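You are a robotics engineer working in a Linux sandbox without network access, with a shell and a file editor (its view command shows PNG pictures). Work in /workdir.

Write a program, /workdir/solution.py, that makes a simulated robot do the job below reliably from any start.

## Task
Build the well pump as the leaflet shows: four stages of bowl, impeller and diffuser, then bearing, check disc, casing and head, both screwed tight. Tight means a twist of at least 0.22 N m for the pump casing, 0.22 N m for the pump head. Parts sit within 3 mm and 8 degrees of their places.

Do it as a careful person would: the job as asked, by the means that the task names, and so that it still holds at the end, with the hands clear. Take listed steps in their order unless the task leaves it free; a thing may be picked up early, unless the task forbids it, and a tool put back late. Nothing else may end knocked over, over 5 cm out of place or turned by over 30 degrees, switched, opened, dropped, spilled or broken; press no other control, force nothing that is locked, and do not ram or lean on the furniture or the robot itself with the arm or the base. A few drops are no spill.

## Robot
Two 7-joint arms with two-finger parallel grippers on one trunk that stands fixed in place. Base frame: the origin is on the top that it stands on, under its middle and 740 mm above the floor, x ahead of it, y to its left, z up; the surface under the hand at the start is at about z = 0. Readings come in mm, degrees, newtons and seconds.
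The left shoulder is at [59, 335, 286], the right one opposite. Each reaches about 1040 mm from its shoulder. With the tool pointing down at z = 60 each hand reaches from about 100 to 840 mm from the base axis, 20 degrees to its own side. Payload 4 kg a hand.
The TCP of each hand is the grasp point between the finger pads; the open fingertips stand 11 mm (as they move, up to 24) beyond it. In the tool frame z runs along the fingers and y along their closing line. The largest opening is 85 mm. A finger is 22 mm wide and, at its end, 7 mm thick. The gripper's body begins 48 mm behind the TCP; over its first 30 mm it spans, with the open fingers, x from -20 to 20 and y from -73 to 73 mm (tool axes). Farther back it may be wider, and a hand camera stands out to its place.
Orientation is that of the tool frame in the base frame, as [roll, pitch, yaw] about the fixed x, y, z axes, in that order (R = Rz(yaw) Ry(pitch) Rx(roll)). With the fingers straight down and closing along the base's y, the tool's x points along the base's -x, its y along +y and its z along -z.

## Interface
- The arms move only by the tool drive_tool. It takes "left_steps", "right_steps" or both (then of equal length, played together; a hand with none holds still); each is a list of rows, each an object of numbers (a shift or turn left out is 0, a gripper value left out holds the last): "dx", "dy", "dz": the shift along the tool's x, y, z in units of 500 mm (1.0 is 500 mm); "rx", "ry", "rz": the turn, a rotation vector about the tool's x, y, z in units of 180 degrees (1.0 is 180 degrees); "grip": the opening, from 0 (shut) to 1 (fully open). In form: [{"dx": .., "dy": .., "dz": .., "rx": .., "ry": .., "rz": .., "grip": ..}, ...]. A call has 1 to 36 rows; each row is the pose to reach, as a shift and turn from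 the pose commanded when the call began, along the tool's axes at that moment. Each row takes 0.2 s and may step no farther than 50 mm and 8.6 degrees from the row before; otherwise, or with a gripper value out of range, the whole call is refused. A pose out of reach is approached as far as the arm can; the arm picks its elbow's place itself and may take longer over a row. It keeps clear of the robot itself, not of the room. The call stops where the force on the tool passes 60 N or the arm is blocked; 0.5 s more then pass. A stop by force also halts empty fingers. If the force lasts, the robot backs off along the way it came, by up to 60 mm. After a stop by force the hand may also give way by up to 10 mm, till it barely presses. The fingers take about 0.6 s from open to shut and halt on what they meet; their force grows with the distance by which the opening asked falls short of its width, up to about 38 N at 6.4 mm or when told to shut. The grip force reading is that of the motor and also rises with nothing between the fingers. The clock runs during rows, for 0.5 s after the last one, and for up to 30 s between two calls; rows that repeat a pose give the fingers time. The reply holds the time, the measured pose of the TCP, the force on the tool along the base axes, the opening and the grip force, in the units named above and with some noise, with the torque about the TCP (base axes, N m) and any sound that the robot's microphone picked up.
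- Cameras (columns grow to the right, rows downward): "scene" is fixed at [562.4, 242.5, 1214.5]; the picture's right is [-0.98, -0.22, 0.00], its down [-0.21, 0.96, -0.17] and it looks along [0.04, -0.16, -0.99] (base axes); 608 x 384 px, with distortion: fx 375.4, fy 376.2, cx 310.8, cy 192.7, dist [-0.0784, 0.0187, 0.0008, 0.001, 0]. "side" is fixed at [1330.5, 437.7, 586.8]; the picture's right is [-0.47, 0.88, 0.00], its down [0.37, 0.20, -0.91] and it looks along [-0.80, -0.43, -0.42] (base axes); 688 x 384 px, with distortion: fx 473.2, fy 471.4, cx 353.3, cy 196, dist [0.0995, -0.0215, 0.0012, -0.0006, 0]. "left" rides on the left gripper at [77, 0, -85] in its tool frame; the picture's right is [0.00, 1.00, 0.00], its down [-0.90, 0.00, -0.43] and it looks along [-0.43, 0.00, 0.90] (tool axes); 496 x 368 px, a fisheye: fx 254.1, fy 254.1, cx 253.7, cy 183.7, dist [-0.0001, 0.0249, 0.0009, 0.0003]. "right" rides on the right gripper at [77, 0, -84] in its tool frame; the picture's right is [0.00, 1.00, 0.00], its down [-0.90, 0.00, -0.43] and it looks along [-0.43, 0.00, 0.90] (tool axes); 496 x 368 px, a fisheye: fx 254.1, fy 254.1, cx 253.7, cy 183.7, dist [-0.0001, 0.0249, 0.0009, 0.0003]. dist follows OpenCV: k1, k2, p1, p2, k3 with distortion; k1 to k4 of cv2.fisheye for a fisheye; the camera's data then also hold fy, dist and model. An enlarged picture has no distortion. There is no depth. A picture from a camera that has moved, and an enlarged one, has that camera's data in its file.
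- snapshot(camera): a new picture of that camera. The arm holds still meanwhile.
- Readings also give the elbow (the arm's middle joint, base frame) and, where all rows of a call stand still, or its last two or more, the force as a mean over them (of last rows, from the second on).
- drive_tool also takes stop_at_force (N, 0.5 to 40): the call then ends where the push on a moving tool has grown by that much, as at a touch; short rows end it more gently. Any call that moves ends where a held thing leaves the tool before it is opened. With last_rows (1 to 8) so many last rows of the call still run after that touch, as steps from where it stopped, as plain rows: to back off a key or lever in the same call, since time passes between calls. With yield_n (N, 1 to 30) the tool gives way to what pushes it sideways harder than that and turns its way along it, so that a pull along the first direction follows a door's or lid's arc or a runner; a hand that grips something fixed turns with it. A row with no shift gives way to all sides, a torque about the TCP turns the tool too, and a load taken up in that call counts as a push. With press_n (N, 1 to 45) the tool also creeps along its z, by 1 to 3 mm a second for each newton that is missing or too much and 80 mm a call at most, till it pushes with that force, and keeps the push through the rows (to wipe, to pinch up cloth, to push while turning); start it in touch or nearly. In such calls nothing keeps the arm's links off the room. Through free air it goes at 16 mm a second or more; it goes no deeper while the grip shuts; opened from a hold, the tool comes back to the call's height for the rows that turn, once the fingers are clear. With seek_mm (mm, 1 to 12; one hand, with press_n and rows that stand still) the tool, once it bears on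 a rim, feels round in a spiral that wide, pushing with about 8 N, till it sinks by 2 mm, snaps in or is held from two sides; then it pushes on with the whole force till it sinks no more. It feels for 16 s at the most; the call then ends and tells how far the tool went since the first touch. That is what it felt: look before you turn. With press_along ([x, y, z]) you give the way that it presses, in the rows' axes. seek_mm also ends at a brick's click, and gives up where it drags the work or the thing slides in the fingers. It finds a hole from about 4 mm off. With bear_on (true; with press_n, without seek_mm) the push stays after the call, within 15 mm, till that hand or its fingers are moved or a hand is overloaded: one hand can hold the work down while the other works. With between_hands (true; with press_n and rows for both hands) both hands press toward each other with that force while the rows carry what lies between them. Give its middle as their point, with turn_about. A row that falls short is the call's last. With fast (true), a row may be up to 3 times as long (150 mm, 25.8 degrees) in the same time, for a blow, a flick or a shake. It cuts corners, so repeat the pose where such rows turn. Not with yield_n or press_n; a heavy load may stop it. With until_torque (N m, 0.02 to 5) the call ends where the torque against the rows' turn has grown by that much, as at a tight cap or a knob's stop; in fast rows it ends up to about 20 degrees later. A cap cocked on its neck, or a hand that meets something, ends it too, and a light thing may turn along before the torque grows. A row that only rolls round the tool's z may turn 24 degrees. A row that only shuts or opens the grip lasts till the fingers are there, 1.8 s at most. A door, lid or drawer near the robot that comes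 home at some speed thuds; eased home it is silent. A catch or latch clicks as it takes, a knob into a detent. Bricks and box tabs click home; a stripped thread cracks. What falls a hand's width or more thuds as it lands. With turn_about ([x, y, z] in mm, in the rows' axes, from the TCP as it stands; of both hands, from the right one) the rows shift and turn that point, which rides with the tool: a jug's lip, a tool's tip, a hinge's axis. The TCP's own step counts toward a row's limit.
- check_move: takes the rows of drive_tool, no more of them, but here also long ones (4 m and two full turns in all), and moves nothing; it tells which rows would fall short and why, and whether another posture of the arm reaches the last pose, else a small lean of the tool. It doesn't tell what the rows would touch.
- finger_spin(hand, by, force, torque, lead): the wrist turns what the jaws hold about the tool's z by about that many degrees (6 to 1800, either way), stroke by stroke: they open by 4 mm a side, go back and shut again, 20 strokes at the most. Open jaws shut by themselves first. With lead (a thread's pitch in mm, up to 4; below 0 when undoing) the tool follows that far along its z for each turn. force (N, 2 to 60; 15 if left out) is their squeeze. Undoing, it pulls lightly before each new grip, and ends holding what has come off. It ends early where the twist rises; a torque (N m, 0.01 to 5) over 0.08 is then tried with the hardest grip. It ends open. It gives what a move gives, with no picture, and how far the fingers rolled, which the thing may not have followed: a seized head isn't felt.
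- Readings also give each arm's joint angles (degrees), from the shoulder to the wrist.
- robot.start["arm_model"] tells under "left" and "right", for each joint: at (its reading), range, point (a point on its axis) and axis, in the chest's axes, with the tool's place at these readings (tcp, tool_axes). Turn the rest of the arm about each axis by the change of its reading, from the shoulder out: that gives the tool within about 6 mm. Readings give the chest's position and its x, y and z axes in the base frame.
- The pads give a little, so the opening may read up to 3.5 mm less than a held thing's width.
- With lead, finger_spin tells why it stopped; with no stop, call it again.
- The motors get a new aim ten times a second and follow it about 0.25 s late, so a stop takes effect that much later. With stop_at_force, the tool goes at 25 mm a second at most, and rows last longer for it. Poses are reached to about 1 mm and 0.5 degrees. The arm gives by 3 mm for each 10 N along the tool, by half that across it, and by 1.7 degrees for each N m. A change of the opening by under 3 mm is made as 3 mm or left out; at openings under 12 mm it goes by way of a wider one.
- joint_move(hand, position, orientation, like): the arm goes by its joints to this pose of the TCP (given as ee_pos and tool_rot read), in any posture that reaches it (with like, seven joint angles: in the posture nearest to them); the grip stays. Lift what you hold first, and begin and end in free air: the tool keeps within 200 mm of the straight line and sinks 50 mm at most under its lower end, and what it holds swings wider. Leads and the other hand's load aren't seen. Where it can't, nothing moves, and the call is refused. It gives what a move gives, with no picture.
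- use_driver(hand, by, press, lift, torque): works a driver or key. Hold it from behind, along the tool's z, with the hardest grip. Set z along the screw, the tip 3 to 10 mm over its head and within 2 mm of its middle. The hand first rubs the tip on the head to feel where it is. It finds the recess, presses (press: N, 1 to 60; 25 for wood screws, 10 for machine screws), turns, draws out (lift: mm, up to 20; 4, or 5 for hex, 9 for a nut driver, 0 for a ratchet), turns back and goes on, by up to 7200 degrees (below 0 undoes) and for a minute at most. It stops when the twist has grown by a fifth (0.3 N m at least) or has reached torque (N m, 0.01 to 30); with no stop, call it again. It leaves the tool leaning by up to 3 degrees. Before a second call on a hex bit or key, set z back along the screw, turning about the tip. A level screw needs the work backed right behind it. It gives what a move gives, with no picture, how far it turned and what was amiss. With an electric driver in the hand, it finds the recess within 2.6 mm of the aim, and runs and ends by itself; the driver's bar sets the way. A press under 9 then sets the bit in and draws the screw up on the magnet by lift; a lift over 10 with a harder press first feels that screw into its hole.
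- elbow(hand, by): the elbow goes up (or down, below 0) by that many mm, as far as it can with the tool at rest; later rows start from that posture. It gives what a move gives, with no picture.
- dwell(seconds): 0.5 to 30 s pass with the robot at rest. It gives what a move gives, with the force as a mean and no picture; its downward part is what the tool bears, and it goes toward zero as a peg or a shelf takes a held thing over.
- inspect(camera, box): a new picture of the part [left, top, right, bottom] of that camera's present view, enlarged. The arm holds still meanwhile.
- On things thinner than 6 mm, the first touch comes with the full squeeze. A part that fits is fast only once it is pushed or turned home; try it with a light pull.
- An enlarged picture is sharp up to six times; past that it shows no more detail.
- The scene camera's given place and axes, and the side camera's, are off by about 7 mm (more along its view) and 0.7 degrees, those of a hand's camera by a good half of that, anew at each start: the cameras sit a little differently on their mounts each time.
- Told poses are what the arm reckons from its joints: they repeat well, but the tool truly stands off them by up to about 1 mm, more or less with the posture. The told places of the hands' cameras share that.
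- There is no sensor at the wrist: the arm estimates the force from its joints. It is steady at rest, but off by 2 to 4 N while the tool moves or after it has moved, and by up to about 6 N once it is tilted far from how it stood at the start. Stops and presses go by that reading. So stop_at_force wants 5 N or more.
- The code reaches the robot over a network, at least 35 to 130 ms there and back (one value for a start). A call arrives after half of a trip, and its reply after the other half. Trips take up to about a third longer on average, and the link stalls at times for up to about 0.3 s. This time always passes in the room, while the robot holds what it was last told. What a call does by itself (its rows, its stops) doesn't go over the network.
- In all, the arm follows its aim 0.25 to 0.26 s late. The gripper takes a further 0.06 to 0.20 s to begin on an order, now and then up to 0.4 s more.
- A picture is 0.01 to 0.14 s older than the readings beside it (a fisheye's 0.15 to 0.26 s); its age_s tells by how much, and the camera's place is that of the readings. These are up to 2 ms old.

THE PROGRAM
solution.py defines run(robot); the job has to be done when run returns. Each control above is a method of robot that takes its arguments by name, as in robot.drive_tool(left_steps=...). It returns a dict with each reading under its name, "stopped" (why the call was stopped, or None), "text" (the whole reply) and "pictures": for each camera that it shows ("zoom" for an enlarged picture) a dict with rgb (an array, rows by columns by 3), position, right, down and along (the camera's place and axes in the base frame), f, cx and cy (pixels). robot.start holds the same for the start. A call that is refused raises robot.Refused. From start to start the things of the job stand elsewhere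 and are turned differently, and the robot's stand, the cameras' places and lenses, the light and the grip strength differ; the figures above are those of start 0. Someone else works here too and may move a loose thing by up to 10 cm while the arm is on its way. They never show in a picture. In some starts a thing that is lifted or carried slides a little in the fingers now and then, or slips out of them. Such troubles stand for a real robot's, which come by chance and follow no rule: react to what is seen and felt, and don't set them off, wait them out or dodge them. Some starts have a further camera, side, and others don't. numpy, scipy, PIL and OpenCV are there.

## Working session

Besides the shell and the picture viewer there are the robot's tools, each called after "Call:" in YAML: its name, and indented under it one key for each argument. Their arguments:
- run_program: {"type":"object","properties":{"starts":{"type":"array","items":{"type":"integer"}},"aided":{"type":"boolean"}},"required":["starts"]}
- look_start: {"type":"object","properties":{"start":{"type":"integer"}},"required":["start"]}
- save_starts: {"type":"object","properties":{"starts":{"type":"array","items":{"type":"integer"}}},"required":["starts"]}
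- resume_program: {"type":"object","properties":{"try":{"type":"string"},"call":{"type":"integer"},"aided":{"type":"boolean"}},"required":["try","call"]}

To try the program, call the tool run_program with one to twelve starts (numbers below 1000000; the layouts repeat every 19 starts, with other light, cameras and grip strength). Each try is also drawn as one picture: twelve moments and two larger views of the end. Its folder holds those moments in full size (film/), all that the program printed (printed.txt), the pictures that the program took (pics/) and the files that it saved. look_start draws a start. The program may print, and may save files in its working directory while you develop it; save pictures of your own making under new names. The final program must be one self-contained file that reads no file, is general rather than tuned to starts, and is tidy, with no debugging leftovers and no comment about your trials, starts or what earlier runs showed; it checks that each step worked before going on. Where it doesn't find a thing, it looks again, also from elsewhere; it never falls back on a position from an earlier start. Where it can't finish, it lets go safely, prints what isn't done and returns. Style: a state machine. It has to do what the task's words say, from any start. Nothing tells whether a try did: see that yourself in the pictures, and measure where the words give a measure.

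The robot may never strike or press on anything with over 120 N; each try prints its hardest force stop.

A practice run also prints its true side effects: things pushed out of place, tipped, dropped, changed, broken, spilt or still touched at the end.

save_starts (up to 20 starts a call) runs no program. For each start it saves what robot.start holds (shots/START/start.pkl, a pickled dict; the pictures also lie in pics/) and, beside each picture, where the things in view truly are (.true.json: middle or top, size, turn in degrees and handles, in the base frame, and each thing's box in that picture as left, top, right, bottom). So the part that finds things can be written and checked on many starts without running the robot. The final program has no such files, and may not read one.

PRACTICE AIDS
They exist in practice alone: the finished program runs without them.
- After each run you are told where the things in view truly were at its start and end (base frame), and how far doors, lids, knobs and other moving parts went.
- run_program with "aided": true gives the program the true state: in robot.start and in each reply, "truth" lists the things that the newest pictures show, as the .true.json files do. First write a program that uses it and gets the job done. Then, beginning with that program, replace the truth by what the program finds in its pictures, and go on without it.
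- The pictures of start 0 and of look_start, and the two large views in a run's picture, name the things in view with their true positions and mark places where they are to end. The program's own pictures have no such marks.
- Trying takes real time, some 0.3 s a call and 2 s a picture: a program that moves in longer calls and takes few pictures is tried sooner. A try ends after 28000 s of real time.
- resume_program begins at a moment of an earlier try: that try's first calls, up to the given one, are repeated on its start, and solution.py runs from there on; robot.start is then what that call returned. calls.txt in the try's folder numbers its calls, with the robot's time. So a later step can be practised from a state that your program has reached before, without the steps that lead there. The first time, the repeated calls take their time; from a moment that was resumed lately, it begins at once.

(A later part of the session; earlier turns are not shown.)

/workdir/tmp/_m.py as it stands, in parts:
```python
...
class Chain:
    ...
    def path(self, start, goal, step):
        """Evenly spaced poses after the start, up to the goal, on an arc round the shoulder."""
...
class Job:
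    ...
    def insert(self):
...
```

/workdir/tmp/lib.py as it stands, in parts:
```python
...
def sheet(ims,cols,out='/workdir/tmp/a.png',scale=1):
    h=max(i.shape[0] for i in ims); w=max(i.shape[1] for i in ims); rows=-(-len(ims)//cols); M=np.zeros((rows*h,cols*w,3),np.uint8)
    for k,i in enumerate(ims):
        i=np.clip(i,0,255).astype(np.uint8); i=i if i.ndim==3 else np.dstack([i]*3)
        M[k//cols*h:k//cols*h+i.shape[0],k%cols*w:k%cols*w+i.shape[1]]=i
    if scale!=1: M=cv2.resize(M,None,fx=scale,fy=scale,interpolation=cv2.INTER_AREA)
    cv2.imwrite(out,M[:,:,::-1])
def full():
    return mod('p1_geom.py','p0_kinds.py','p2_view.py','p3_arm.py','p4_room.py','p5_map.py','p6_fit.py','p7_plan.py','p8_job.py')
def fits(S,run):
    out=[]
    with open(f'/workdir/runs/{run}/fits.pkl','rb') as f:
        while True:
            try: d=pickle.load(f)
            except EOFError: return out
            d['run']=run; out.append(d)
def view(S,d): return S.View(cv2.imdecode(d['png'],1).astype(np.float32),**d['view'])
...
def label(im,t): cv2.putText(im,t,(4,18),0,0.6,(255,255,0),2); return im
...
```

```bash
cd /workdir && for s in 10 11 12 13; do echo "== $s"; grep -E "DROP|EXC" runs/021_start$s/log.txt | sed 's/^\[[^]]*\]//' | cut -c1-110; done; ls runs/021_start11
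```

```text
== 10
 DROP bowl lost
 DROP impeller lost
 DROP diffuser lost
 DROP check disc lost
 DROP head lost
 DROP bearing lost
 DROP bowl lost
 DROP diffuser lost
 DROP impeller lost
 EXC Trouble('there is no room to take it')
 DROP bowl lost
 DROP impeller lost
 DROP diffuser lost
 DROP check disc lost
 DROP head lost
 DROP bearing [510.0, -97.0, 9.0] -114.0 0 dist 79
 DROP bowl [319.0, 90.0, 15.0] 126.0 161 dist 63
 DROP diffuser [182.0, 137.0, 7.0] -64.0 180 dist 65
 DROP impeller lost
 DROP bowl lost
 DROP impeller lost
 DROP diffuser lost
 EXC Trouble('the fingers shut to 6 mm')
 DROP head [429.0, 134.0, 26.0] 13.0 111 dist 169
 DROP bowl [171.0, 96.0, 7.0] -149.0 180 dist 32
 DROP diffuser [148.0, -58.0, 7.0] -138.0 0 dist 69
 DROP impeller [264.0, -166.0, 12.0] 34.0 0 dist 17
 EXC Trouble('there is no room to take it')
== 11
 DROP bowl [481.0, -35.0, 7.0] -176.0 0 dist 34
 DROP impeller [235.0, 94.0, 12.0] -95.0 0 dist 34
 DROP diffuser [137.0, 206.0, 7.0] -4.0 0 dist 41
 DROP check disc [533.0, -146.0, 11.0] 2.0 114 dist 36
 DROP head lost
 DROP bearing lost
 DROP bowl lost
 DROP diffuser lost
 DROP impeller lost
 EXC Trouble('there is no room to take it')
 DROP bowl lost
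 DROP impeller lost
 DROP diffuser lost
 DROP head lost
 DROP bearing [458.0, 97.0, 9.0] -175.0 0 dist 42
 DROP bowl [421.0, -24.0, 7.0] -67.0 0 dist 67
 DROP diffuser [424.0, -106.0, 7.0] -95.0 0 dist 16
 DROP impeller [462.0, -122.0, 13.0] -32.0 127 dist 95
 EXC AttributeError("'NoneType' object has no attribute 'p'")
 DROP bowl lost
 EXC Trouble('the fingers shut to 8 mm')
 DROP diffuser lost
 EXC Trouble('the fingers met something on their way down')
 DROP head lost
 DROP bearing lost
 DROP bowl lost
 DROP diffuser lost
 EXC Trouble('the fingers shut to 7 mm')
 DROP casing lost
== 12
 DROP bowl [273.0, 197.0, 7.0] 29.0 0 dist 27
 DROP impeller [169.0, 89.0, 12.0] -114.0 0 dist 45
 DROP diffuser [193.0, -52.0, 7.0] 170.0 180 dist 62
 DROP check disc [575.0, 114.0, 11.0] -126.0 114 dist 52
 DROP head [407.0, -39.0, 26.0] 47.0 112 dist 174
 DROP bearing [158.0, 51.0, 12.0] 134.0 9 dist 98
 DROP bowl [551.0, -19.0, 16.0] 171.0 22 dist 67
 DROP diffuser [435.0, 247.0, 7.0] -143.0 0 dist 108
 DROP impeller [195.0, -206.0, 12.0] 176.0 0 dist 48
 DROP casing [499.0, -216.0, 28.0] -150.0 90 dist 57
 EXC Trouble('the fingers shut to 0 mm')
 DROP impeller [448.0, 53.0, 12.0] 14.0 0 dist 73
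 DROP diffuser lost
 EXC Trouble('the fingers shut to 6 mm')
 DROP head lost
 DROP bearing lost
 DROP bowl lost
 DROP diffuser lost
 DROP impeller lost
 EXC Trouble('there is no room to take it')
 DROP bowl lost
 DROP impeller lost
 DROP diffuser lost
 EXC Trouble('the fingers shut to 7 mm')
 DROP bowl lost
 DROP diffuser lost
 DROP impeller lost
 DROP casing lost
== 13
 DROP bowl [549.0, -28.0, 7.0] -95.0 0 dist 61
 DROP impeller [213.0, 90.0, 12.0] -2.0 0 dist 50
 EXC Trouble('the fingers shut to 0 mm')
 DROP check disc [439.0, -225.0, 13.0] -93.0 0 dist 60
 DROP bearing [393.0, 176.0, 9.0] 108.0 0 dist 51
 DROP bowl [165.0, 83.0, 7.0] -53.0 0 dist 40
 DROP diffuser lost
 DROP impeller lost
 EXC AttributeError("'NoneType' object has no attribute 'p'")
 DROP bowl lost
 DROP impeller lost
 DROP diffuser [554.0, -182.0, 7.0] 110.0 180 dist 4
 DROP check disc [383.0, 38.0, 13.0] -15.0 0 dist 67
 DROP bearing [256.0, 160.0, 9.0] 111.0 0 dist 38
 DROP bowl [502.0, -44.0, 7.0] -120.0 0 dist 23
 DROP diffuser [420.0, 162.0, 7.0] 141.0 180 dist 76
 DROP impeller [330.0, 234.0, 13.0] 28.0 127 dist 144
 DROP casing [489.0, -167.0, 28.0] -175.0 90 dist 107
 DROP bowl [399.0, -210.0, 7.0] -47.0 180 dist 91
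 DROP impeller [321.0, 151.0, 12.0] -119.0 0 dist 65
 DROP diffuser [513.0, -13.0, 7.0] -84.0 0 dist 42
 DROP check disc [398.0, 47.0, 13.0] -20.0 0 dist 34
 EXC AttributeError("'NoneType' object has no attribute 'p'")
 DROP bearing [250.0, 159.0, 9.0] 111.0 0 dist 30
 DROP bowl [132.0, 48.0, 25.0] -43.0 90 dist 10
 EXC AttributeError("'NoneType' object has no attribute 'p'")
 DROP impeller [313.0, 67.0, 12.0] -152.0 0 dist 38
 EXC Trouble('there is no room to take it')
calls.txt
film
film.png
fits.pkl
log.txt
moves.pkl
pics
printed.txt
solution.py
```

View /workdir/start0/pics/000_side.png

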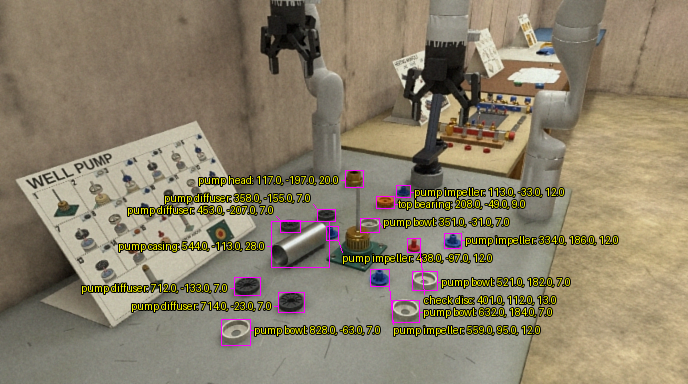

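```bash
cd /workdir && ./lg 021_start10 200 | sed -n 1,45p; cat runs/021_start11/printed.txt | tail -5 | cut -c1-300
```

```text
[0 0s] find_pump 0 bowl l [340.1 159.9 455.2] az -180 lean 0 gap 85.1
[3 16s] calibrate 0 bowl l [294.7 328.4 358.8] az -0 lean 25 gap 85.1
[10 31s] share 1.00 views 3
[19 51s] share 0.95 views 3
[19 51s] cal ([1.85, -1.47, -4.57, -0.08, -0.07, -0.01], [344.91, -16.48, 0.0], np.float64(89.57)) ([-4.63, 2.94, 11.35, -0.16, -0.03, 0.03], [345.15, -15.87, 0.0], np.float64(89.73)) Leaflet(foot=arr
[19 51s] survey 0 bowl l [348. -0.8 247.2] az -101 lean 35 gap 85.1
[30 58s] parts [('impe', 493, -181), ('impe', 338, -127), ('impe', 200, -365), ('chec', 309, -313), ('bear', 588, -187), ('head', 373, -463), ('casi', 405, -344), ('diff', 449, 93), ('diff', 234, -84)
[30 58s] choose 15 bowl r [ 294.7 -328. 358.6] az -0 lean 25 gap 85.1
[30 58s] pick right [477.5 -6.6 0. ] az 38 lean 30 cpu 0.1
[30 58s] approach 15 bowl r [ 294.7 -328. 358.6] az -0 lean 25 gap 85.1
[36 69s] fit approach bowl [474.8 -9.5 -0. ] d [ 1.5 -0.3 -0. ] t [ 0. -0. 0.] share 1.00 [([475.0, -8.0, 7.0], 93.0, 0)]
[36 69s] grasp 15 bowl r [474.2 -8.9 120.4] az 38 lean 30 gap 72.5
[43 80s] text drive_tool ['heard: thud']
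[47 85s] DROP bowl lost
[47 85s] choose 15 impeller r [ 462.5 -114.3 319.1] az 29 lean 30 gap 85.1
[47 85s] pick right [ 493.1 -181.3 0. ] az 19 lean 30 cpu 0.1
[47 85s] approach 15 impeller r [ 462.5 -114.3 319.1] az 29 lean 30 gap 85.1
[51 89s] fit approach impeller [ 495.6 -178.2 0. ] d [-1.3 -1.6 0. ] t [-0. 0. 0.] share 0.96 []
[51 89s] grasp 15 impeller r [ 487.9 -183.1 119.8] az 19 lean 30 gap 37.5
[56 100s] text drive_tool ['heard: thud']
[60 107s] DROP impeller lost
[60 107s] choose 15 diffuser r [ 439.8 -231.9 319.3] az 15 lean 30 gap 84.9
[60 107s] pick right [181.4 128.2 0. ] az 75 lean 30 cpu 0.1
[60 107s] approach 15 diffuser r [ 439.8 -231.9 319.3] az 15 lean 30 gap 84.9
[66 114s] fit approach diffuser [183.1 131.4 -0. ] d [ 0.8 0.4 -0. ] t [-0. -0. 0.] share 0.97 []
[66 114s] grasp 15 diffuser r [180.8 123.8 120.4] az 75 lean 30 gap 72.0
[74 133s] text drive_tool ['heard: thud']
[78 138s] DROP diffuser lost
[78 138s] choose 15 check disc r [138.6 76.6 319.4] az 80 lean 30 gap 85.1
[78 138s] pick right [ 309.2 -313.8 0. ] az -161 lean 30 cpu 1.6
[78 138s] approach 15 check disc r [138.6 76.6 319.4] az 80 lean 30 gap 85.1
[85 152s] fit approach check disc [ 307.6 -314.2 0. ] d [1.8 1.7 0. ] t [-0. -0. 0.] share 0.72 []
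[85 152s] grasp 15 check disc r [ 315. -312.3 120.2] az -161 lean 30 gap 34.0
[93 172s] text drive_tool ['heard: thud']
[97 178s] DROP check disc lost
[97 178s] choose 15 head r [ 528.3 -150.8 319.4] az 22 lean 30 gap 85.1
[97 178s] pick right [ 372.6 -463.8 0. ] az -83 lean 30 cpu 0.2
[97 178s] approach 15 head r [ 528.3 -150.8 319.4] az 22 lean 30 gap 85.1
[101 184s] fit approach head [ 373.3 -463.2 0. ] d [ 0.7 -0. 0. ] t [ 0. -0. 0.] share 0.93 []
[101 184s] grasp 15 head r [ 372.4 -460.3 120.2] az -83 lean 30 gap 78.4
[106 197s] text drive_tool ['heard: thud']
[110 204s] DROP head lost
[110 204s] choose 15 bearing r [ 443.2 -233. 318.9] az 15 lean 30 gap 85.1
[110 204s] pick right [ 588.7 -184.7 0. ] az 15 lean 30 cpu 0.1
[110 204s] approach 15 bearing r [ 443.2 -233. 318.9] az 15 lean 30 gap 85.1
```

View /workdir/runs/021_start11/film.png

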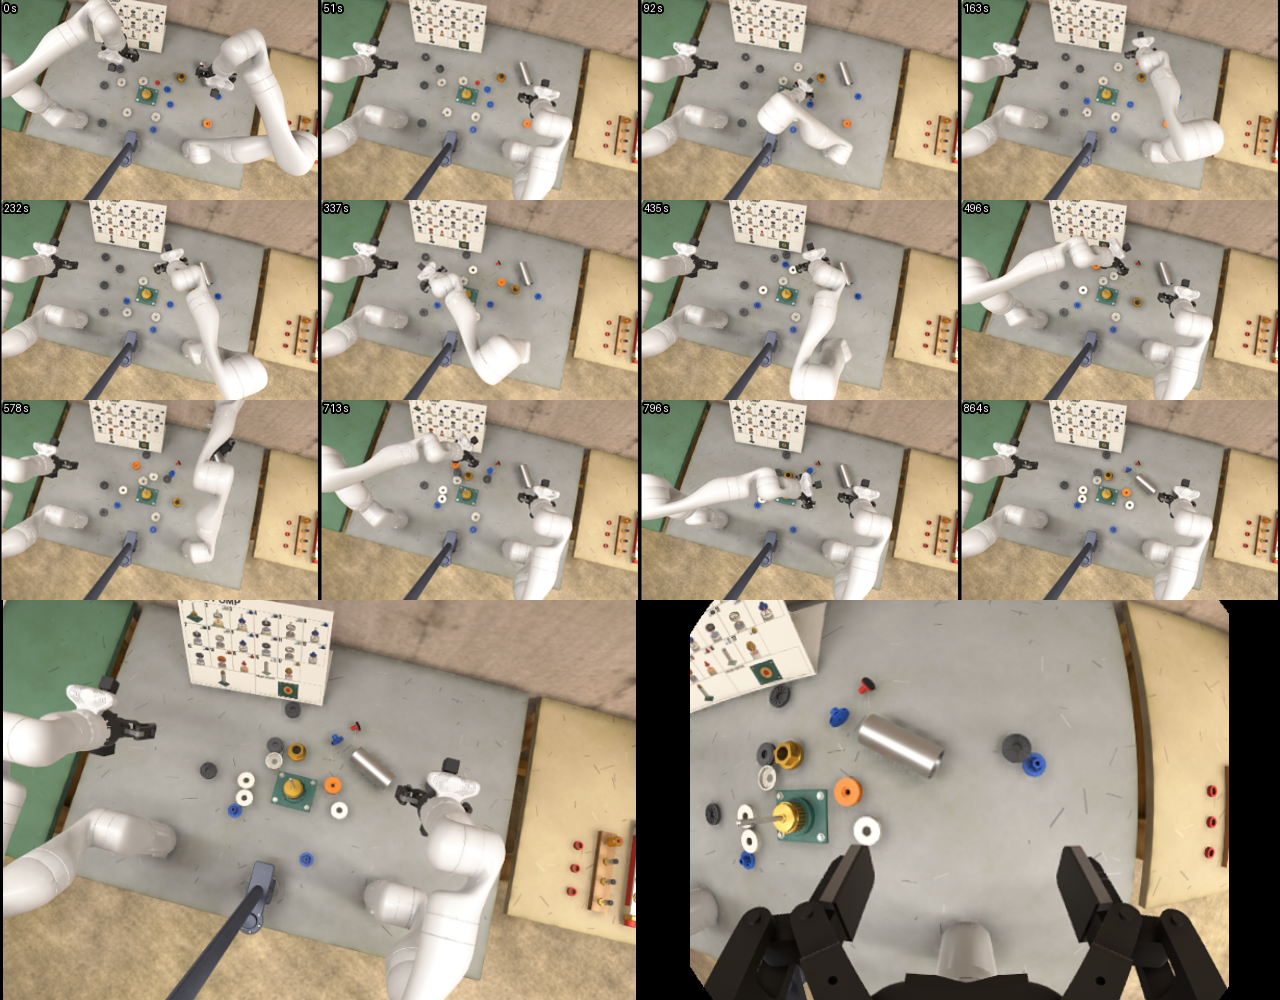

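```bash
cd /workdir && cat > tmp/w1.py <<'E'
import sys; sys.path.insert(0,'tmp')
from lib import *
S=full(); ims=[]
for s in (10,11,12,13):
    for d in fits(S,f'021_start{s}'):
        if d['tag']=='drop' and d['t']['tilt']>5 and d['kind']!='casing':
            v=view(S,d); im=cv2.resize(v.rgb,(300,300*v.rgb.shape[0]//v.rgb.shape[1])).astype(np.uint8)
            ims.append(label(im,f"{s} c{d['call']} {d['kind'][:4]} {d['t']['tilt']} y{d['t']['yaw']:.0f}"))
print(len(ims)); sheet(ims,5)
E
python3 tmp/w1.py; grep -B3 -A3 "left the tool" runs/019*/log.txt runs/020*/log.txt | grep -v "seen \[" | cut -c1-230 | sed 's/runs.//; s/.log.txt//'
```

```text
12
020_start17-[430 665s]    fit lying [461.9 248.7   0. ] 78.0 -> [470.3 246.9   0. ] 78.8 share 0.97 [([471.0, 248.0, 28.0], 169.0, 90)]
020_start17-[430 665s] grasp 14 casing l [476.2 205.9 215.2] az 79 lean 20 gap 78.8
020_start17:[437 676s]    text drive_tool ['heard: thud', 'stopped in row 4 (left hand): the held thing left the tool; the commanded pose is now the measured one']
020_start17:[437 676s]    !! Trouble('stopped in row 4 (left hand): the held thing left the tool; the commanded pose is now the measured one') [470.5 249.6 198.3] 0.0 [ -4.2  27.4   7.3 100.5 -33.6  68.  -50.7]
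020_start17-[437 676s] recover 14 casing l [470.5 249.6 198.3] az 79 lean -30 gap 0.0
020_start17-[439 680s] survey 14 casing l [470.6 249.4 198.1] az 79 lean -30 gap 78.5
--
020_start18-[101 161s]    fit approach bowl [531.2  90.4   0. ] d [-0.9 -0.4  0. ] t [-0.  0.  0.] share 0.99 [([532.0, 90.0, 7.0], 66.0, 0)]
020_start18-[101 161s] grasp 3 bowl r [527.4  89.6 119.6] az 42 lean 30 gap 72.4
020_start18-[108 171s] carry 3 bowl r [527.5  87.3 254.1] az 42 lean 30 gap 50.0
020_start18:[109 173s]    text drive_tool ['heard: thud', 'stopped in row 6 (right hand): the held thing left the tool; the commanded pose is now the measured one']
020_start18:[109 173s]    !! Trouble('stopped in row 6 (right hand): the held thing left the tool; the commanded pose is now the measured one') [368.2 -47.3 253.5] 0.0 [  3.6   7.9 -24.  118.4 -32.5  39.   73.9]
020_start18-[109 173s] recover 3 bowl r [368.2 -47.3 253.5] az 78 lean 30 gap 0.0
020_start18-[111 176s] survey 3 bowl r [368.5 -47.4 253.3] az 78 lean 30 gap 72.4
--
020_start18-[432 628s] grasp 14 casing r [ 235.1 -380.9  213.6] az 114 lean 20 gap 77.8
020_start18-[439 638s] carry 14 casing r [ 223.9 -351.2  294.3] az 120 lean 30 gap 55.4
020_start18-[439 638s] put_down 14 casing r [ 223.9 -351.2  294.3] az 120 lean 30 gap 55.4
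020_start18:[440 643s]    text drive_tool ['heard: thud', 'stopped in row 20 (right hand): the held thing left the tool; the commanded pose is now the measured one']
020_start18:[440 643s]    !! Trouble('stopped in row 20 (right hand): the held thing left the tool; the commanded pose is now the measured one') [ 402.2 -305.   294. ] 0.0 [-52.  -16.  -58.9 122.4   5.2  41.8 -39.7]
020_start18-[440 643s] recover 14 casing r [ 402.2 -305.   294. ] az -28 lean 30 gap 0.0
020_start18-[442 646s] survey 14 casing r [ 402.3 -304.9  293.8] az -28 lean 30 gap 78.5
```

View /workdir/tmp/a.png

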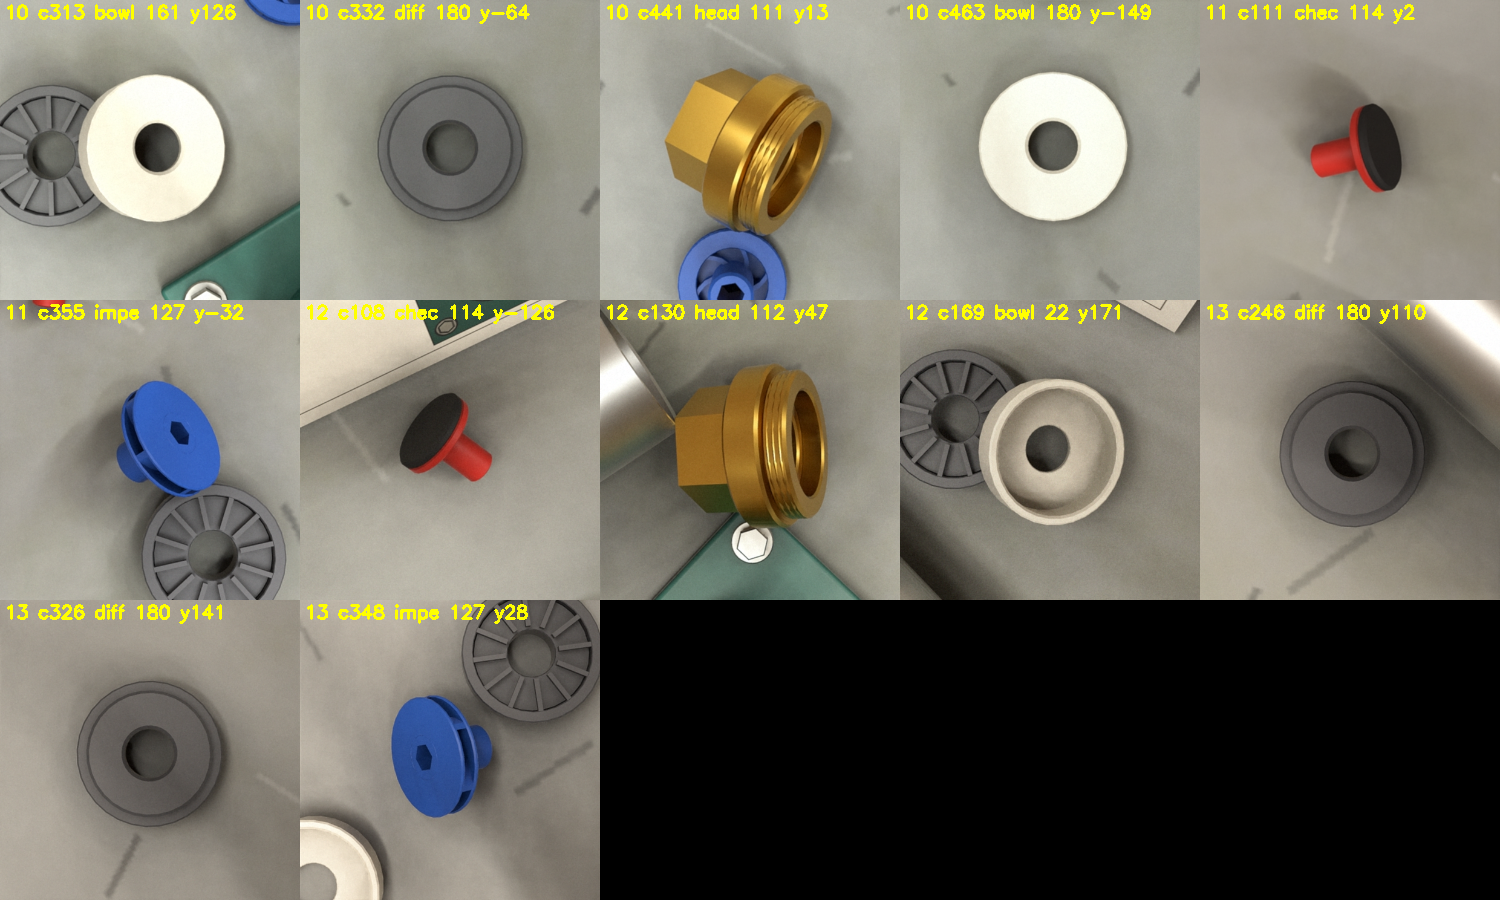

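```bash
cd /workdir && grep -h -A6 "insert.*impeller" runs/019*/log.txt runs/020*/log.txt | grep -E "feel .* 40 " | awk '{print}' | sed 's/  */ /g' | cut -c1-110 | awk '{c[$6]++; if ($6=="True") print} END {for (k in c) print k, c[k]}'; ./lg 020_start4 170 | grep -B8 -A16 -m1 " 40 True"
```

```text
[194 279s] feel -74.2 40 True F [ 0. -1.1 -1.7] part [ 1.5 -1.2 158.7]
[201 288s] feel -68.7 40 True F [-2.3 -1. -1.7] part [ 1.1 -1.1 158.2]
[216 328s] feel -47.6 40 True F [ 2.4 -3.3 -9.2] part [ -0.6 -1.4 157. ]
[223 336s] feel -49.1 40 True F [ 1.1 -0.6 -0.9] part [ 4.1 0.1 170.6]
True 4
False 35
[197 302s] approach 7 impeller l [294.2 -12. 279.3] az -76 lean 30 gap 72.4
[200 306s] fit approach impeller [369.2 50.7 0. ] d [-0.1 1.7 0. ] t [ 0. -0. 0.] share 0.99 [([368.0, 51.0, 12.0], 56.0, 0)]
[200 306s] grasp 7 impeller l [373.9 52.6 120. ] az -117 lean 30 gap 38.4
[207 316s] carry 7 impeller l [371.3 55.2 264.1] az -117 lean 30 gap 16.0
[209 318s] fit gauge impeller [295.9 -15.9 226.2] d [ 0.8 0.3 -1.2] t [ 0. -0. 0.] share 0.63 [([296.0, -17.0, 240.0], 83.0, 0)]
[211 320s] fit gauge impeller [296.8 -14.6 227.5] d [-0.3 0.3 0.4] t [ 0. -0. 0.] share 0.86 [([296.0, -15.0, 241.0], 90.0, 0)]
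[211 320s] insert 7 impeller l [295.5 -8.6 264.1] az -83 lean 30 gap 16.0
[215 326s] feel -16.8 25 False F [-1.3 1.9 10.8] part [ -0.3 0.1 166.6]
[216 328s] feel -47.6 40 True F [ 2.4 -3.3 -9.2] part [ -0.6 -1.4 157. ]
[217 330s] feel -53.0 12 True F [ 0. -1. -0.8] part [ -0.6 -1.4 157. ]
[222 335s] feel 1.8 25 False F [-3.4 -3. -5.7] part [ -0.3 -0. 168.1]
[223 336s] feel -49.1 40 True F [ 1.1 -0.6 -0.9] part [ 4.1 0.1 170.6]
[224 338s] feel -66.6 12 True F [ 1.3 -2.8 -0.6] part [ 4. 1.3 170.7]
[228 342s] text drive_tool ['stopped in row 1 (left hand): the force on the tool passed its limit at 70 N (the readings are from after the stop); the commanded pose is no
[229 343s] feel -7.7 25 False F [-2.8 5.8 22.6] part [ 4.1 -0. 171. ]
[230 345s] text drive_tool ['stopped in row 4 (left hand): the force on the tool passed its limit at 74 N (the readings are from after the stop); the commanded pose is no
[230 345s] !! Trouble('stopped in row 4 (left hand): the force on the tool passed its limit at 74 N (the readings are from after the stop); the commanded pose is now the 
[230 345s] recover 7 impeller l [298.6 -8.8 206.9] az -82 lean 31 gap 15.6
[232 348s] put_down 7 impeller l [297.2 -8.6 264.2] az -82 lean 31 gap 15.6
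[234 355s] feel -54.0 10 False F [-0.1 -0.6 1.7] part [209.9 120.6 8.3]
[235 358s] feel -12.0 7 False F [ 0.3 -1.1 2.2] part [210.3 120.2 -3.3]
[237 361s] choose 7 impeller l [497. 108.3 267.1] az -27 lean 30 gap 37.6
[237 361s] pick left [503.9 105.7 0. ] az -27 lean 30 cpu 0.0
[237 361s] approach 7 impeller l [497. 108.3 267.1] az -27 lean 30 gap 37.6
[242 365s] fit approach impeller [504.7 102.8 0. ] d [-1.8 -0.7 0. ] t [0. 0. 0.] share 0.93 [([504.0, 102.0, 12.0], 145.0, 0)]
```

```bash
cd /workdir && grep -l " 40 True" runs/019*/log.txt runs/020*/log.txt; for r in $(grep -l " 40 True" runs/019*/log.txt runs/020*/log.txt | cut -d/ -f2); do ./lg $r 150 | grep -E "insert.*impe|feel -[0-9.]* (40|25) " | cut -c1-100; done; sed -n 214,218p runs/020_start4/calls.txt | cut -c1-200
```

```text
runs/019_start1/log.txt
runs/019_start2/log.txt
runs/019_start3/log.txt
runs/020_start18/log.txt
runs/020_start4/log.txt
[73 121s] insert 1 impeller l [340.3 -61.7 265.5] az -46 lean 30 gap 16.0
[78 128s] feel -17.4 25 False F [-0.7 3.2 16.3] part [ 0.4 -0.9 169.2]
[79 129s] feel -99.2 40 True F [ 0.9 -2.3 -4.2] part [ 0.9 -0.5 159.7]
[85 138s] feel -11.1 25 False F [-2.9 1.2 9.4] part [ 0.5 -0.3 166. ]
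[86 142s] feel -96.0 40 False F [-5.4 5.8 26.9] part [ 1.1 -0.9 78.7]
[66 118s] insert 1 impeller r [291.4 -62.3 268.7] az -33 lean 30 gap 15.6
[71 125s] feel -17.3 25 False F [1.8 1.1 6.9] part [ 1.2 -0.4 165.4]
[72 130s] feel -95.4 40 False F [ 1. -1.3 13.2] part [ 1.3 -0.6 73.2]
[152 253s] insert 4 impeller l [292.4 -57.7 265.6] az -68 lean 30 gap 16.0
[155 258s] feel -17.1 25 False F [0.6 4.9 6. ] part [ -0.3 -0.4 165.9]
[156 262s] feel -70.9 40 False F [-0.1 4.9 17.1] part [ 0.3 -1.5 100.7]
[230 368s] insert 7 impeller l [292.9 -59.9 269.1] az -74 lean 30 gap 16.0
[235 375s] feel -17.8 25 False F [ 2.9 3.4 10.1] part [ 1.5 -0.3 167.9]
[236 377s] feel -47.9 40 True F [ 1.7 1.4 -1.2] part [ 2. -2.9 166.3]
[242 384s] feel -7.4 25 False F [ 2.3 -3. 4.5] part [ 1.9 -2.6 166.7]
[243 385s] feel -46.7 40 True F [ 2.2 -0.9 0.6] part [ 1.9 -2.5 166.8]
[248 392s] feel -7.9 25 False F [ 3.2 -0.9 3.9] part [ 1.5 -2.6 167.2]
[249 394s] feel -47.2 40 True F [ 2.5 -0.5 -0.6] part [ 1.6 -2.7 167. ]
[255 401s] feel -8.2 25 False F [ 0. 5. 12.3] part [ 0.1 0.4 169.8]
[256 402s] feel -49.8 40 True F [ 2.5 3. -1. ] part [ 2. -3. 166.1]
[262 410s] feel -8.2 25 False F [ 4.2 -0.5 5.3] part [ 1.9 -2.7 166.5]
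[263 411s] feel -46.5 40 True F [ 2.7 -1.2 0.1] part [ 2.2 -2.5 167.1]
[287 449s] insert 7 impeller l [291.1 -62.7 264.1] az -47 lean 30 gap 16.0
[292 456s] feel -17.3 25 False F [ 0.7 1.4 -0.7] part [ -0. 0. 162.9]
[293 458s] feel -42.9 40 False F [ 1. 0.8 -1.7] part [ 0.1 -0.1 119.5]
[65 110s] insert 1 impeller r [345.3 31.4 264.7] az 90 lean 30 gap 16.0
[70 116s] feel -16.5 25 False F [ 0. -1.7 7.6] part [ -0.1 0.2 165.6]
[71 121s] feel -95.6 40 False F [-1.6 -2.3 17.5] part [-0.1 1.2 74.5]
[136 213s] insert 4 impeller r [344.8 28.3 265.6] az 80 lean 30 gap 16.0
[141 220s] feel -17.0 25 False F [-1.4 0.7 7.1] part [ -0.3 0. 165.7]
[142 223s] feel -70.7 40 False F [-3. -1.4 14.5] part [ 0.1 0.8 98. ]
[209 317s] insert 7 impeller r [343.5 30.5 266.3] az 54 lean 30 gap 16.0
[214 323s] feel -16.6 25 False F [-1.1 -1. 8.7] part [ -0.1 0.6 166.7]
[215 326s] feel -46.7 40 True F [ 2. 1.9 -2.3] part [ 0.6 1.9 156.5]
[222 335s] feel -41.7 40 False F [-6.8 -2.3 26. ] part [ 0.6 0.9 146.2]
[286 436s] insert 10 impeller l [341.8 42.8 264.5] az -60 lean 30 gap 15.6
[289 441s] feel -17.0 25 False F [-5.5 1.1 11.5] part [ 0.2 -0.6 169.5]
[290 443s] feel -24.5 40 False F [-10.4 4. 29.1] part [ 0.4 -1.7 154. ]
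[67 111s] insert 1 impeller r [345.2 -71.7 263.9] az 89 lean 30 gap 15.8
[69 115s] feel -16.8 25 False F [-1.1 -1. 8. ] part [ 0.3 0.3 165.9]
[70 119s] feel -96.9 40 False F [ 0.2 -1.2 10.6] part [ 0.4 0.6 69.9]
[188 271s] insert 4 impeller l [339.4 -61.2 264.3] az -36 lean 30 gap 15.8
[193 277s] feel -17.6 25 False F [-0.3 3.7 10.8] part [ 0. -0. 168.2]
[194 279s] feel -74.2 40 True F [ 0. -1.1 -1.7] part [ 1.5 -1.2 158.7]
[201 288s] feel -68.7 40 True F [-2.3 -1. -1.7] part [ 1.1 -1.1 158.2]
[208 298s] feel -69.1 40 False F [ 0.3 2.7 24.4] part [ 0.2 -0.3 120.7]
[272 397s] insert 7 impeller l [345.6 -51.8 264.2] az -102 lean 46 gap 15.5
[277 403s] feel -17.4 25 False F [ 1.4 0.6 10.9] part [ -0.2 -0.3 166.6]
[278 406s] feel -47.6 40 False F [ 0.3 5.6 24.9] part [ -0.5 -0.8 124.7]
[346 501s] insert 10 impeller r [345.8 -70.1 264.5] az 102 lean 30 gap 15.5
[351 508s] feel -17.8 25 False F [-2.5 -4.1 10.2] part [ 0.1 0.4 166. ]
[352 509s] feel -22.0 40 False F [-3.8 -4.5 18.4] part [ 0.4 0.4 146.8]
[65 110s] insert 1 impeller r [299.8 -19.5 264.1] az 147 lean 30 gap 16.0
[70 117s] feel -17.0 25 False F [ 1.9 -1.9 9.6] part [ -0.1 0.5 166.6]
[71 121s] feel -97.6 40 False F [ 0.3 -2.2 18.7] part [ 0.1 0.7 71.8]
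[141 224s] insert 4 impeller l [295.1 -8.1 265.4] az -92 lean 30 gap 16.0
[146 231s] feel -17.3 25 False F [-0.2 1. 8.4] part [ 0. -0.6 165.9]
[147 234s] feel -71.9 40 False F [ 1. -0.6 10.5] part [ 0.3 -0.6 95.5]
[211 320s] insert 7 impeller l [295.5 -8.6 264.1] az -83 lean 30 gap 16.0
[215 326s] feel -16.8 25 False F [-1.3 1.9 10.8] part [ -0.3 0.1 166.6]
[216 328s] feel -47.6 40 True F [ 2.4 -3.3 -9.2] part [ -0.6 -1.4 157. ]
[223 336s] feel -49.1 40 True F [ 1.1 -0.6 -0.9] part [ 4.1 0.1 170.6]
[229 343s] feel -7.7 25 False F [-2.8 5.8 22.6] part [ 4.1 -0. 171. ]
[251 378s] insert 7 impeller l [290.9 -13.6 265.2] az -21 lean 30 gap 15.6
[256 385s] feel -17.2 25 False F [-1.3 1.1 10.8] part [ -0.5 -0.1 168.1]
[257 388s] feel -49.1 40 False F [-1.8 2.8 23. ] part [ 0.3 -0.4 123.8]
[326 502s] insert 10 impeller r [295.6 -14.2 265.4] az 42 lean 15 gap 15.6
[329 507s] feel -17.2 25 False F [-1. -2. 9.7] part [ -0. 0.1 166.5]
[330 509s] feel -22.5 40 False F [-2.8 -4.4 19.3] part [ 0.1 0.3 148.1]
214 323.1 s drive_tool
215 326.1 s drive_tool
216 327.9 s drive_tool
217 330.2 s drive_tool
218 331.2 s drive_tool
```

```bash
cd /workdir && cat > dev/x_base.py <<'E'
import numpy as np
from scipy.spatial.transform import Rotation as Ro
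np.set_printoptions(precision=2, suppress=True, linewidth=200)
class H:
    def __init__(s, robot, side):
        s.r, s.side = robot, side; s.read(robot.start); s.cp, s.cR = s.p.copy(), s.R.copy(); s.p0, s.R0 = s.p.copy(), s.R.copy()
    def read(s, r):
        k = s.side; s.p = np.array(r[k+'_ee_pos']); s.R = Ro.from_euler('xyz', r[k+'_tool_rot'], degrees=True).as_matrix()
        s.F = np.array(r[k+'_ft_force']); s.T = np.array(r[k+'_torque']); s.gap = r[k+'_finger_gap']; s.rep = r
    def show(s, tag):
        print(tag, 'dp', s.p - s.p0, 'dR', Ro.from_matrix(s.R @ s.R0.T).as_rotvec(degrees=True), 'F', s.F, 'T', s.T, 'gap', s.gap, (s.rep.get('stopped') or '')[:60])
    def go(s, tag, d, n=1, rv=(0, 0, 0), rest=0, grip=None, **o):
        rows = []
        for i in list(range(1, n + 1)) + [n] * rest:
            v = s.cR.T @ np.array(d, float) * i / n / 500; w = s.cR.T @ np.array(rv, float) * i / n / 180
            rows.append(dict(zip(('dx','dy','dz','rx','ry','rz'), map(float, [*v, *w]))))
            if grip is not None: rows[-1]['grip'] = grip / 85
        s.read(s.r.drive_tool(**{s.side + '_steps': rows}, **o))
        if s.rep['stopped'] or 'yield_n' in o or 'press_n' in o: s.cp, s.cR = s.p.copy(), s.R.copy()
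        else: s.cp = s.cp + d; s.cR = Ro.from_rotvec(rv, degrees=True).as_matrix() @ s.cR
        s.show(tag)
        return s.rep['stopped']
def tr(robot, name, cam='scene'):
    T = robot.snapshot(camera=cam).get('truth') or []
    print('  truth', [(t['centre'], t['yaw'], t['tilt']) for t in T if name in t['name'] and t['centre'][2] > 30])
E
cat dev/x_base.py > solution.py; cat >> solution.py <<'E'
def run(robot):
    h = H(robot, 'left'); h.show('start')
    for i in range(8): h.go('down', (0, 0, -2), rest=3)
    for i in range(3): h.go('up', (0, 0, 1), rest=3)
    tr(robot, 'impeller', 'left')
    h.go('yield', (0, 0, 0), rest=5, yield_n=1)
    h.go('ydown', (0, 0, -10), n=8, rest=2, yield_n=1, stop_at_force=35)
    h.go('ydown', (0, 0, -10), n=8, rest=2, yield_n=1, stop_at_force=35)
    h.go('ydown', (0, 0, -20), n=8, rest=2, yield_n=1, stop_at_force=35)
    tr(robot, 'impeller', 'left')
    print(h.rep['text'][:1200])
E
```

```text
(no output)
```

Call:
resume_program:
  try: "020_start4"
  call: 214
  aided: true

```text
start 4: the program ran to its end; ended at 348 s after 17 calls; force stops 0; side effects: wp impeller is still touched; picture: runs/022_start4/film.png
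truly, at the start (base frame, mm): pump bowl middle [396.0, -143.0, 7.0], turned 175.0 degrees; pump impeller middle [316.0, -161.0, 12.0], turned 120.0 degrees; pump diffuser middle [329.0, 139.0, 7.0], turned 68.0 degrees; pump bowl middle [422.0, -31.0, 7.0], turned 141.0 degrees; pump impeller middle [558.0, -180.0, 12.0], turned 20.0 degrees; pump diffuser middle [441.0, 268.0, 7.0], turned -53.0 degrees; pump bowl middle [247.0, 119.0, 7.0], turned 72.0 degrees; pump impeller middle [164.0, 58.0, 12.0], turned -73.0 degrees; pump diffuser middle [189.0, 239.0, 7.0], turned -62.0 degrees; pump bowl middle [221.0, 427.0, 7.0], turned 112.0 degrees; pump impeller middle [368.0, 51.0, 12.0], turned 56.0 degrees; pump diffuser middle [460.0, 68.0, 7.0], turned -128.0 degrees; top bearing middle [138.0, -238.0, 9.0], turned 145.0 degrees; check disc middle [287.0, -272.0, 13.0], turned -126.0 degrees; pump casing middle [174.0, -72.0, 28.0], turned -128.0 degrees; pump head middle [307.0, -413.0, 20.0], turned 159.0 degrees
truly, at the end (base frame, mm): pump bowl middle [296.0, -15.0, 120.0], turned 156.0 degrees; pump impeller middle [295.0, -15.0, 103.0], turned 90.0 degrees; pump diffuser middle [295.0, -15.0, 81.0], turned 101.0 degrees; pump bowl middle [295.0, -15.0, 70.0], turned -166.0 degrees; pump impeller middle [295.0, -15.0, 78.0], turned 150.0 degrees; pump diffuser middle [441.0, 268.0, 7.0], turned -53.0 degrees; pump bowl middle [295.0, -15.0, 95.0], turned 84.0 degrees; pump impeller middle [164.0, 58.0, 12.0], turned -73.0 degrees; pump diffuser middle [189.0, 239.0, 7.0], turned -62.0 degrees; pump bowl middle [221.0, 427.0, 7.0], turned 112.0 degrees; pump impeller middle [295.0, -14.0, 175.0], turned 90.0 degrees; pump diffuser middle [295.0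, -15.0, 106.0], turned -115.0 degrees; top bearing middle [138.0, -238.0, 9.0], turned 145.0 degrees; check disc middle [287.0, -272.0, 13.0], turned -126.0 degrees; pump casing middle [174.0, -72.0, 28.0], turned -128.0 degrees; pump head middle [307.0, -413.0, 20.0], turned 159.0 degrees
 0.9 -2.2 -1.1] T [ 0.52 -0.09 -0.05] gap 16.0 
down dp [ 0.1 -0.2 -6.1] dR [0. 0. 0.] F [ 0.1 -1.2  0.2] T [0.45 0.03 0.  ] gap 16.0 
down dp [ 0.  -0.3 -8.1] dR [0. 0. 0.] F [ 0.9 -1.8 -0.7] T [0.45 0.11 0.21] gap 16.0 
down dp [-0.3 -0.4 -9.8] dR [0. 0. 0.] F [-0.1 -1.4  0.3] T [0.43 0.1  0.09] gap 16.0 
down dp [ -0.3  -0.4 -10.2] dR [-0.1  -0.01  0.  ] F [ 0.1 -0.3  4.6] T [0.49 0.14 0.1 ] gap 16.0 
down dp [ -0.3  -0.5 -11.9] dR [-0.1  -0.01  0.  ] F [-0.8  0.7  6. ] T [0.38 0.08 0.02] gap 16.0 
down dp [ -0.3  -0.5 -12.1] dR [-0.09 -0.1   0.05] F [-1.8  2.4 11.2] T [ 0.39  0.13 -0.02] gap 16.0 
up dp [ -0.3  -0.5 -12.1] dR [-0.1  -0.01  0.  ] F [-1.4  1.6  9. ] T [0.37 0.12 0.  ] gap 16.0 
up dp [ -0.3  -0.5 -12.1] dR [-0.1  -0.01  0.  ] F [-0.9  0.7  6. ] T [ 0.36  0.1  -0.02] gap 16.0 
up dp [ -0.3  -0.5 -12.1] dR [-0.1  -0.01  0.  ] F [-0.2 -0.2  3.3] T [ 0.34  0.08 -0.01] gap 16.0 
  truth [([295.0, -15.0, 103.0], 90.0, 0), ([295.0, -15.0, 78.0], 150.0, 0), ([295.0, -15.0, 181.0], 90.0, 0)]
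yield dp [ -0.3  -0.6 -12.1] dR [-0.1  -0.01  0.  ] F [-0.3 -0.2  3.3] T [ 0.35  0.09 -0.01] gap 16.0 
ydown dp [ -0.4  -0.4 -15.7] dR [-0.07 -0.27  0.05] F [ 3.2 -6.9  0.9] T [0.42 0.02 0.05] gap 16.0 
ydown dp [ -1.1   0.6 -17.3] dR [-0.62 -0.69  0.15] F [  6.6 -14.7  -2.8] T [ 0.29 -0.18  0.14] gap 16.0 
ydown dp [ -1.6   2.4 -20.4] dR [-1.74 -1.43  0.22] F [-0.2 -0.8  0.2] T [0.26 0.   0.14] gap 16.0 stopped in row 9 (left hand): the force on the tool changed 
  truth [([295.0, -15.0, 103.0], 90.0, 0), ([295.0, -15.0, 78.0], 150.0, 0), ([295.0, -14.0, 175.0], 90.0, 5)]
time: 347.9
left_ee_pos: [292.9, -5.5, 195.9]
left_tool_rot: [-178.6, -31.7, -83.1]
left_ft_force: [-0.2, -0.8, 0.2]
left_torque: [0.26, 0.0, 0.14]
left_finger_gap: 16.0
left_finger_force: 35.6
left_joint angles: [-11.9, 21.2, -64.9, 129.3, 8.8, 14.2, 28.0]
left_elbow: [202.0, 369.1, 680.0]
right_ee_pos: [294.7, -328.1, 359.1]
right_tool_rot: [-179.9, -24.8, 0.0]
right_ft_force: [2.2, 0.1, 0.5]
right_torque: [0.06, 0.3, -0.05]
right_finger_gap: 72.0
right_finger_force: 0.0
right_joint angles: [-0.1, -29.9, -0.1, 121.8, -0.1, 63.2, 0.1]
right_elbow: [-148.9, -334.9, 650.9]
left joints allow a turn about the tool's z of: [210.0, -260.0]
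chest position: [-0.1, 0.2, 286.0]
chest axes: [[1.0, 0.0, 0.0], [0.0, 1.0, 0.0], [0.0, 0.0, 1.0]]
stopped in row 9 (left hand): the force on the tool changed by as much as was asked; the commanded pose now lies on the row's line, as far along as the tool got
```

```bash
cd /workdir && cat dev/x_base.py > solution.py; cat >> solution.py <<'E'
def run(robot):
    h = H(robot, 'left'); h.show = lambda t: None
    piv = np.array([295.0, -15.0, 178.0]); P0, R0 = h.p0.copy(), h.R0.copy()
    def to(p, R, n=1, **o):
        return h.go('', p - h.cp, n=n, rv=Ro.from_matrix(R @ h.cR.T).as_rotvec(degrees=True), **o)
    def trial(d, rv):
        T = Ro.from_rotvec(rv, degrees=True).as_matrix(); p = piv + T @ (P0 - piv) + np.array([*d, 0]); R = T @ R0
        to(p, R, rest=2); e = p - h.p; to(p + 0.7 * e, R, rest=2); p = h.cp.copy(); e2 = h.p - P0; F0 = h.F.copy(); T0 = h.T.copy()
        st = to(p - [0, 0, 30], R, n=15, rest=2, stop_at_force=15)
        print(d, rv, 'at', e2[:2], 'got', round(h.p[2] - P0[2], 1), 'STOP' if st else 'ok', 'F', h.F - F0, 'T', h.T - T0)
        to(p, R, n=10, rest=1)
    trial((0, 0), (0, 0, 0))
    for a in (-2, -1, 1, 2): trial((0, 0), (0, 0, a))
    for a in (-1, -.5, .5, 1): trial((a, 0), (0, 0, 0))
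    for a in (-1, -.5, .5, 1): trial((0, a), (0, 0, 0))
    for a in (-1.4, -.7, .7, 1.4): trial((0, 0), (a, 0, 0))
    for a in (-1.4, -.7, .7, 1.4): trial((0, 0), (0, a, 0))
    trial((0, 0), (0, 0, 0))
    tr(robot, 'impeller', 'left')
E
```

```text
(no output)
```

Call:
resume_program:
  try: "020_start4"
  call: 214
  aided: true

```text
start 4: the program ran to its end; ended at 496 s after 89 calls; force stops 0; side effects: wp impeller is still touched; picture: runs/023_start4/film.png
truly, at the start (base frame, mm): pump bowl middle [396.0, -143.0, 7.0], turned 175.0 degrees; pump impeller middle [316.0, -161.0, 12.0], turned 120.0 degrees; pump diffuser middle [329.0, 139.0, 7.0], turned 68.0 degrees; pump bowl middle [422.0, -31.0, 7.0], turned 141.0 degrees; pump impeller middle [558.0, -180.0, 12.0], turned 20.0 degrees; pump diffuser middle [441.0, 268.0, 7.0], turned -53.0 degrees; pump bowl middle [247.0, 119.0, 7.0], turned 72.0 degrees; pump impeller middle [164.0, 58.0, 12.0], turned -73.0 degrees; pump diffuser middle [189.0, 239.0, 7.0], turned -62.0 degrees; pump bowl middle [221.0, 427.0, 7.0], turned 112.0 degrees; pump impeller middle [368.0, 51.0, 12.0], turned 56.0 degrees; pump diffuser middle [460.0, 68.0, 7.0], turned -128.0 degrees; top bearing middle [138.0, -238.0, 9.0], turned 145.0 degrees; check disc middle [287.0, -272.0, 13.0], turned -126.0 degrees; pump casing middle [174.0, -72.0, 28.0], turned -128.0 degrees; pump head middle [307.0, -413.0, 20.0], turned 159.0 degrees
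truly, at the end (base frame, mm): pump bowl middle [296.0, -15.0, 120.0], turned 156.0 degrees; pump impeller middle [295.0, -15.0, 103.0], turned 90.0 degrees; pump diffuser middle [295.0, -15.0, 81.0], turned 101.0 degrees; pump bowl middle [295.0, -15.0, 70.0], turned -166.0 degrees; pump diffuser middle [441.0, 268.0, 7.0], turned -53.0 degrees; pump bowl middle [295.0, -15.0, 95.0], turned 84.0 degrees; pump impeller middle [164.0, 58.0, 12.0], turned -73.0 degrees; pump diffuser middle [189.0, 239.0, 7.0], turned -62.0 degrees; pump bowl middle [221.0, 427.0, 7.0], turned 112.0 degrees; pump impeller middle [296.0, -15.0, 193.0], turned 87.0 degrees; pump diffuser middle [295.0, -15.0, 106.0], turned -115.0 degrees; top bearing middle [138.0, -238.0, 9.0], turned 145.0 degrees; check disc middle [287.0, -272.0, 13.0], turned -126.0 degrees; pump casing middle [174.0, -72.0, 28.0], turned -128.0 degrees; pump head middle [307.0, -413.0, 20.0], turned 159.0 degrees; leaflet middle [659.0, 178.0, 133.0], turned -92.0 degrees
(0, 0) (0, 0, 0) at [ 0.  -0.1] got -12.5 STOP F [ 0.1 -0.6 -7.4] T [-0.18 -0.1  -0.04]
(0, 0) (0, 0, -2) at [0.9 0.1] got -14.0 STOP F [-0.6 -1.6 -0.4] T [ 0.02 -0.01  0.21]
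(0, 0) (0, 0, -1) at [-0.2  0.5] got -14.4 STOP F [ 0.3 -0.5 -0.2] T [-0.04  0.12  0.02]
(0, 0) (0, 0, 1) at [-0.2 -0.1] got -10.8 STOP F [-0.3 -0.3 -2.3] T [0.15 0.02 0.12]
(0, 0) (0, 0, 2) at [-0.2 -0.1] got -14.1 STOP F [-0.5  0.6  1.3] T [ 0.12 -0.16  0.18]
(-1, 0) (0, 0, 0) at [-0.9 -0.1] got -14.1 STOP F [-0.5  0.1  0.5] T [-0.08 -0.14  0.23]
(-0.5, 0) (0, 0, 0) at [-0.9 -0.1] got -14.4 STOP F [0.3 0.6 2.2] T [-0.03  0.07  0.  ]
(0.5, 0) (0, 0, 0) at [0.3 0.1] got -14.0 STOP F [ 0.5 -1.1  1.2] T [0.16 0.11 0.19]
(1, 0) (0, 0, 0) at [2.2 0. ] got -9.2 STOP F [-0.6  0.6  1.3] T [ 0.11 -0.14  0.06]
(0, -1) (0, 0, 0) at [ 1.  -0.8] got -13.0 STOP F [-0.1 -0.5  2.5] T [-0.01 -0.1   0.32]
(0, -0.5) (0, 0, 0) at [ 0.4 -0.9] got -14.5 STOP F [ 0.4 -0.6  1.7] T [-0.02 -0.18  0.04]
(0, 0.5) (0, 0, 0) at [-0.3  0.8] got -14.5 STOP F [-2.5 -2.   0.6] T [-0.22 -0.14  0.04]
(0, 1) (0, 0, 0) at [0.2 1.1] got -13.9 STOP F [-0.3  0.2  1.2] T [-0.02  0.12  0.13]
(0, 0) (-1.4, 0, 0) at [0.8 1.1] got -14.2 STOP F [0.6 1.2 1.7] T [-0.03  0.09  0.19]
(0, 0) (-0.7, 0, 0) at [0.2 0.7] got -14.2 STOP F [ 0.6 -1.3  0.9] T [0.05 0.08 0.  ]
(0, 0) (0.7, 0, 0) at [ 0.3 -0.6] got -13.9 STOP F [ 1.1 -1.5  1.8] T [ 0.26  0.16 -0.11]
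(0, 0) (1.4, 0, 0) at [ 0.3 -0.8] got -9.8 STOP F [0.5 0.6 2.3] T [-0.03 -0.05  0.1 ]
(0, 0) (0, -1.4, 0) at [-1.4  0.3] got -13.3 STOP F [ 1.1 -3.7 -9.1] T [-0.02  0.12  0.27]
(0, 0) (0, -0.7, 0) at [0.1 0.3] got -10.8 STOP F [-0.1 -2.6 -2.1] T [ 0.14  0.21 -0.06]
(0, 0) (0, 0.7, 0) at [0.5 0.7] got -14.5 STOP F [ 0.8 -0.7  1.9] T [0.22 0.21 0.24]
(0, 0) (0, 1.4, 0) at [1.1 0. ] got -14.3 STOP F [0.3 0.  1.8] T [-0.15  0.08  0.26]
(0, 0) (0, 0, 0) at [0.4 0.3] got -9.9 STOP F [-0.3 -0.6  1.4] T [-0.02 -0.16  0.08]
  truth [([295.0, -15.0, 103.0], 90.0, 0), ([296.0, -15.0, 193.0], 87.0, 1)]
```

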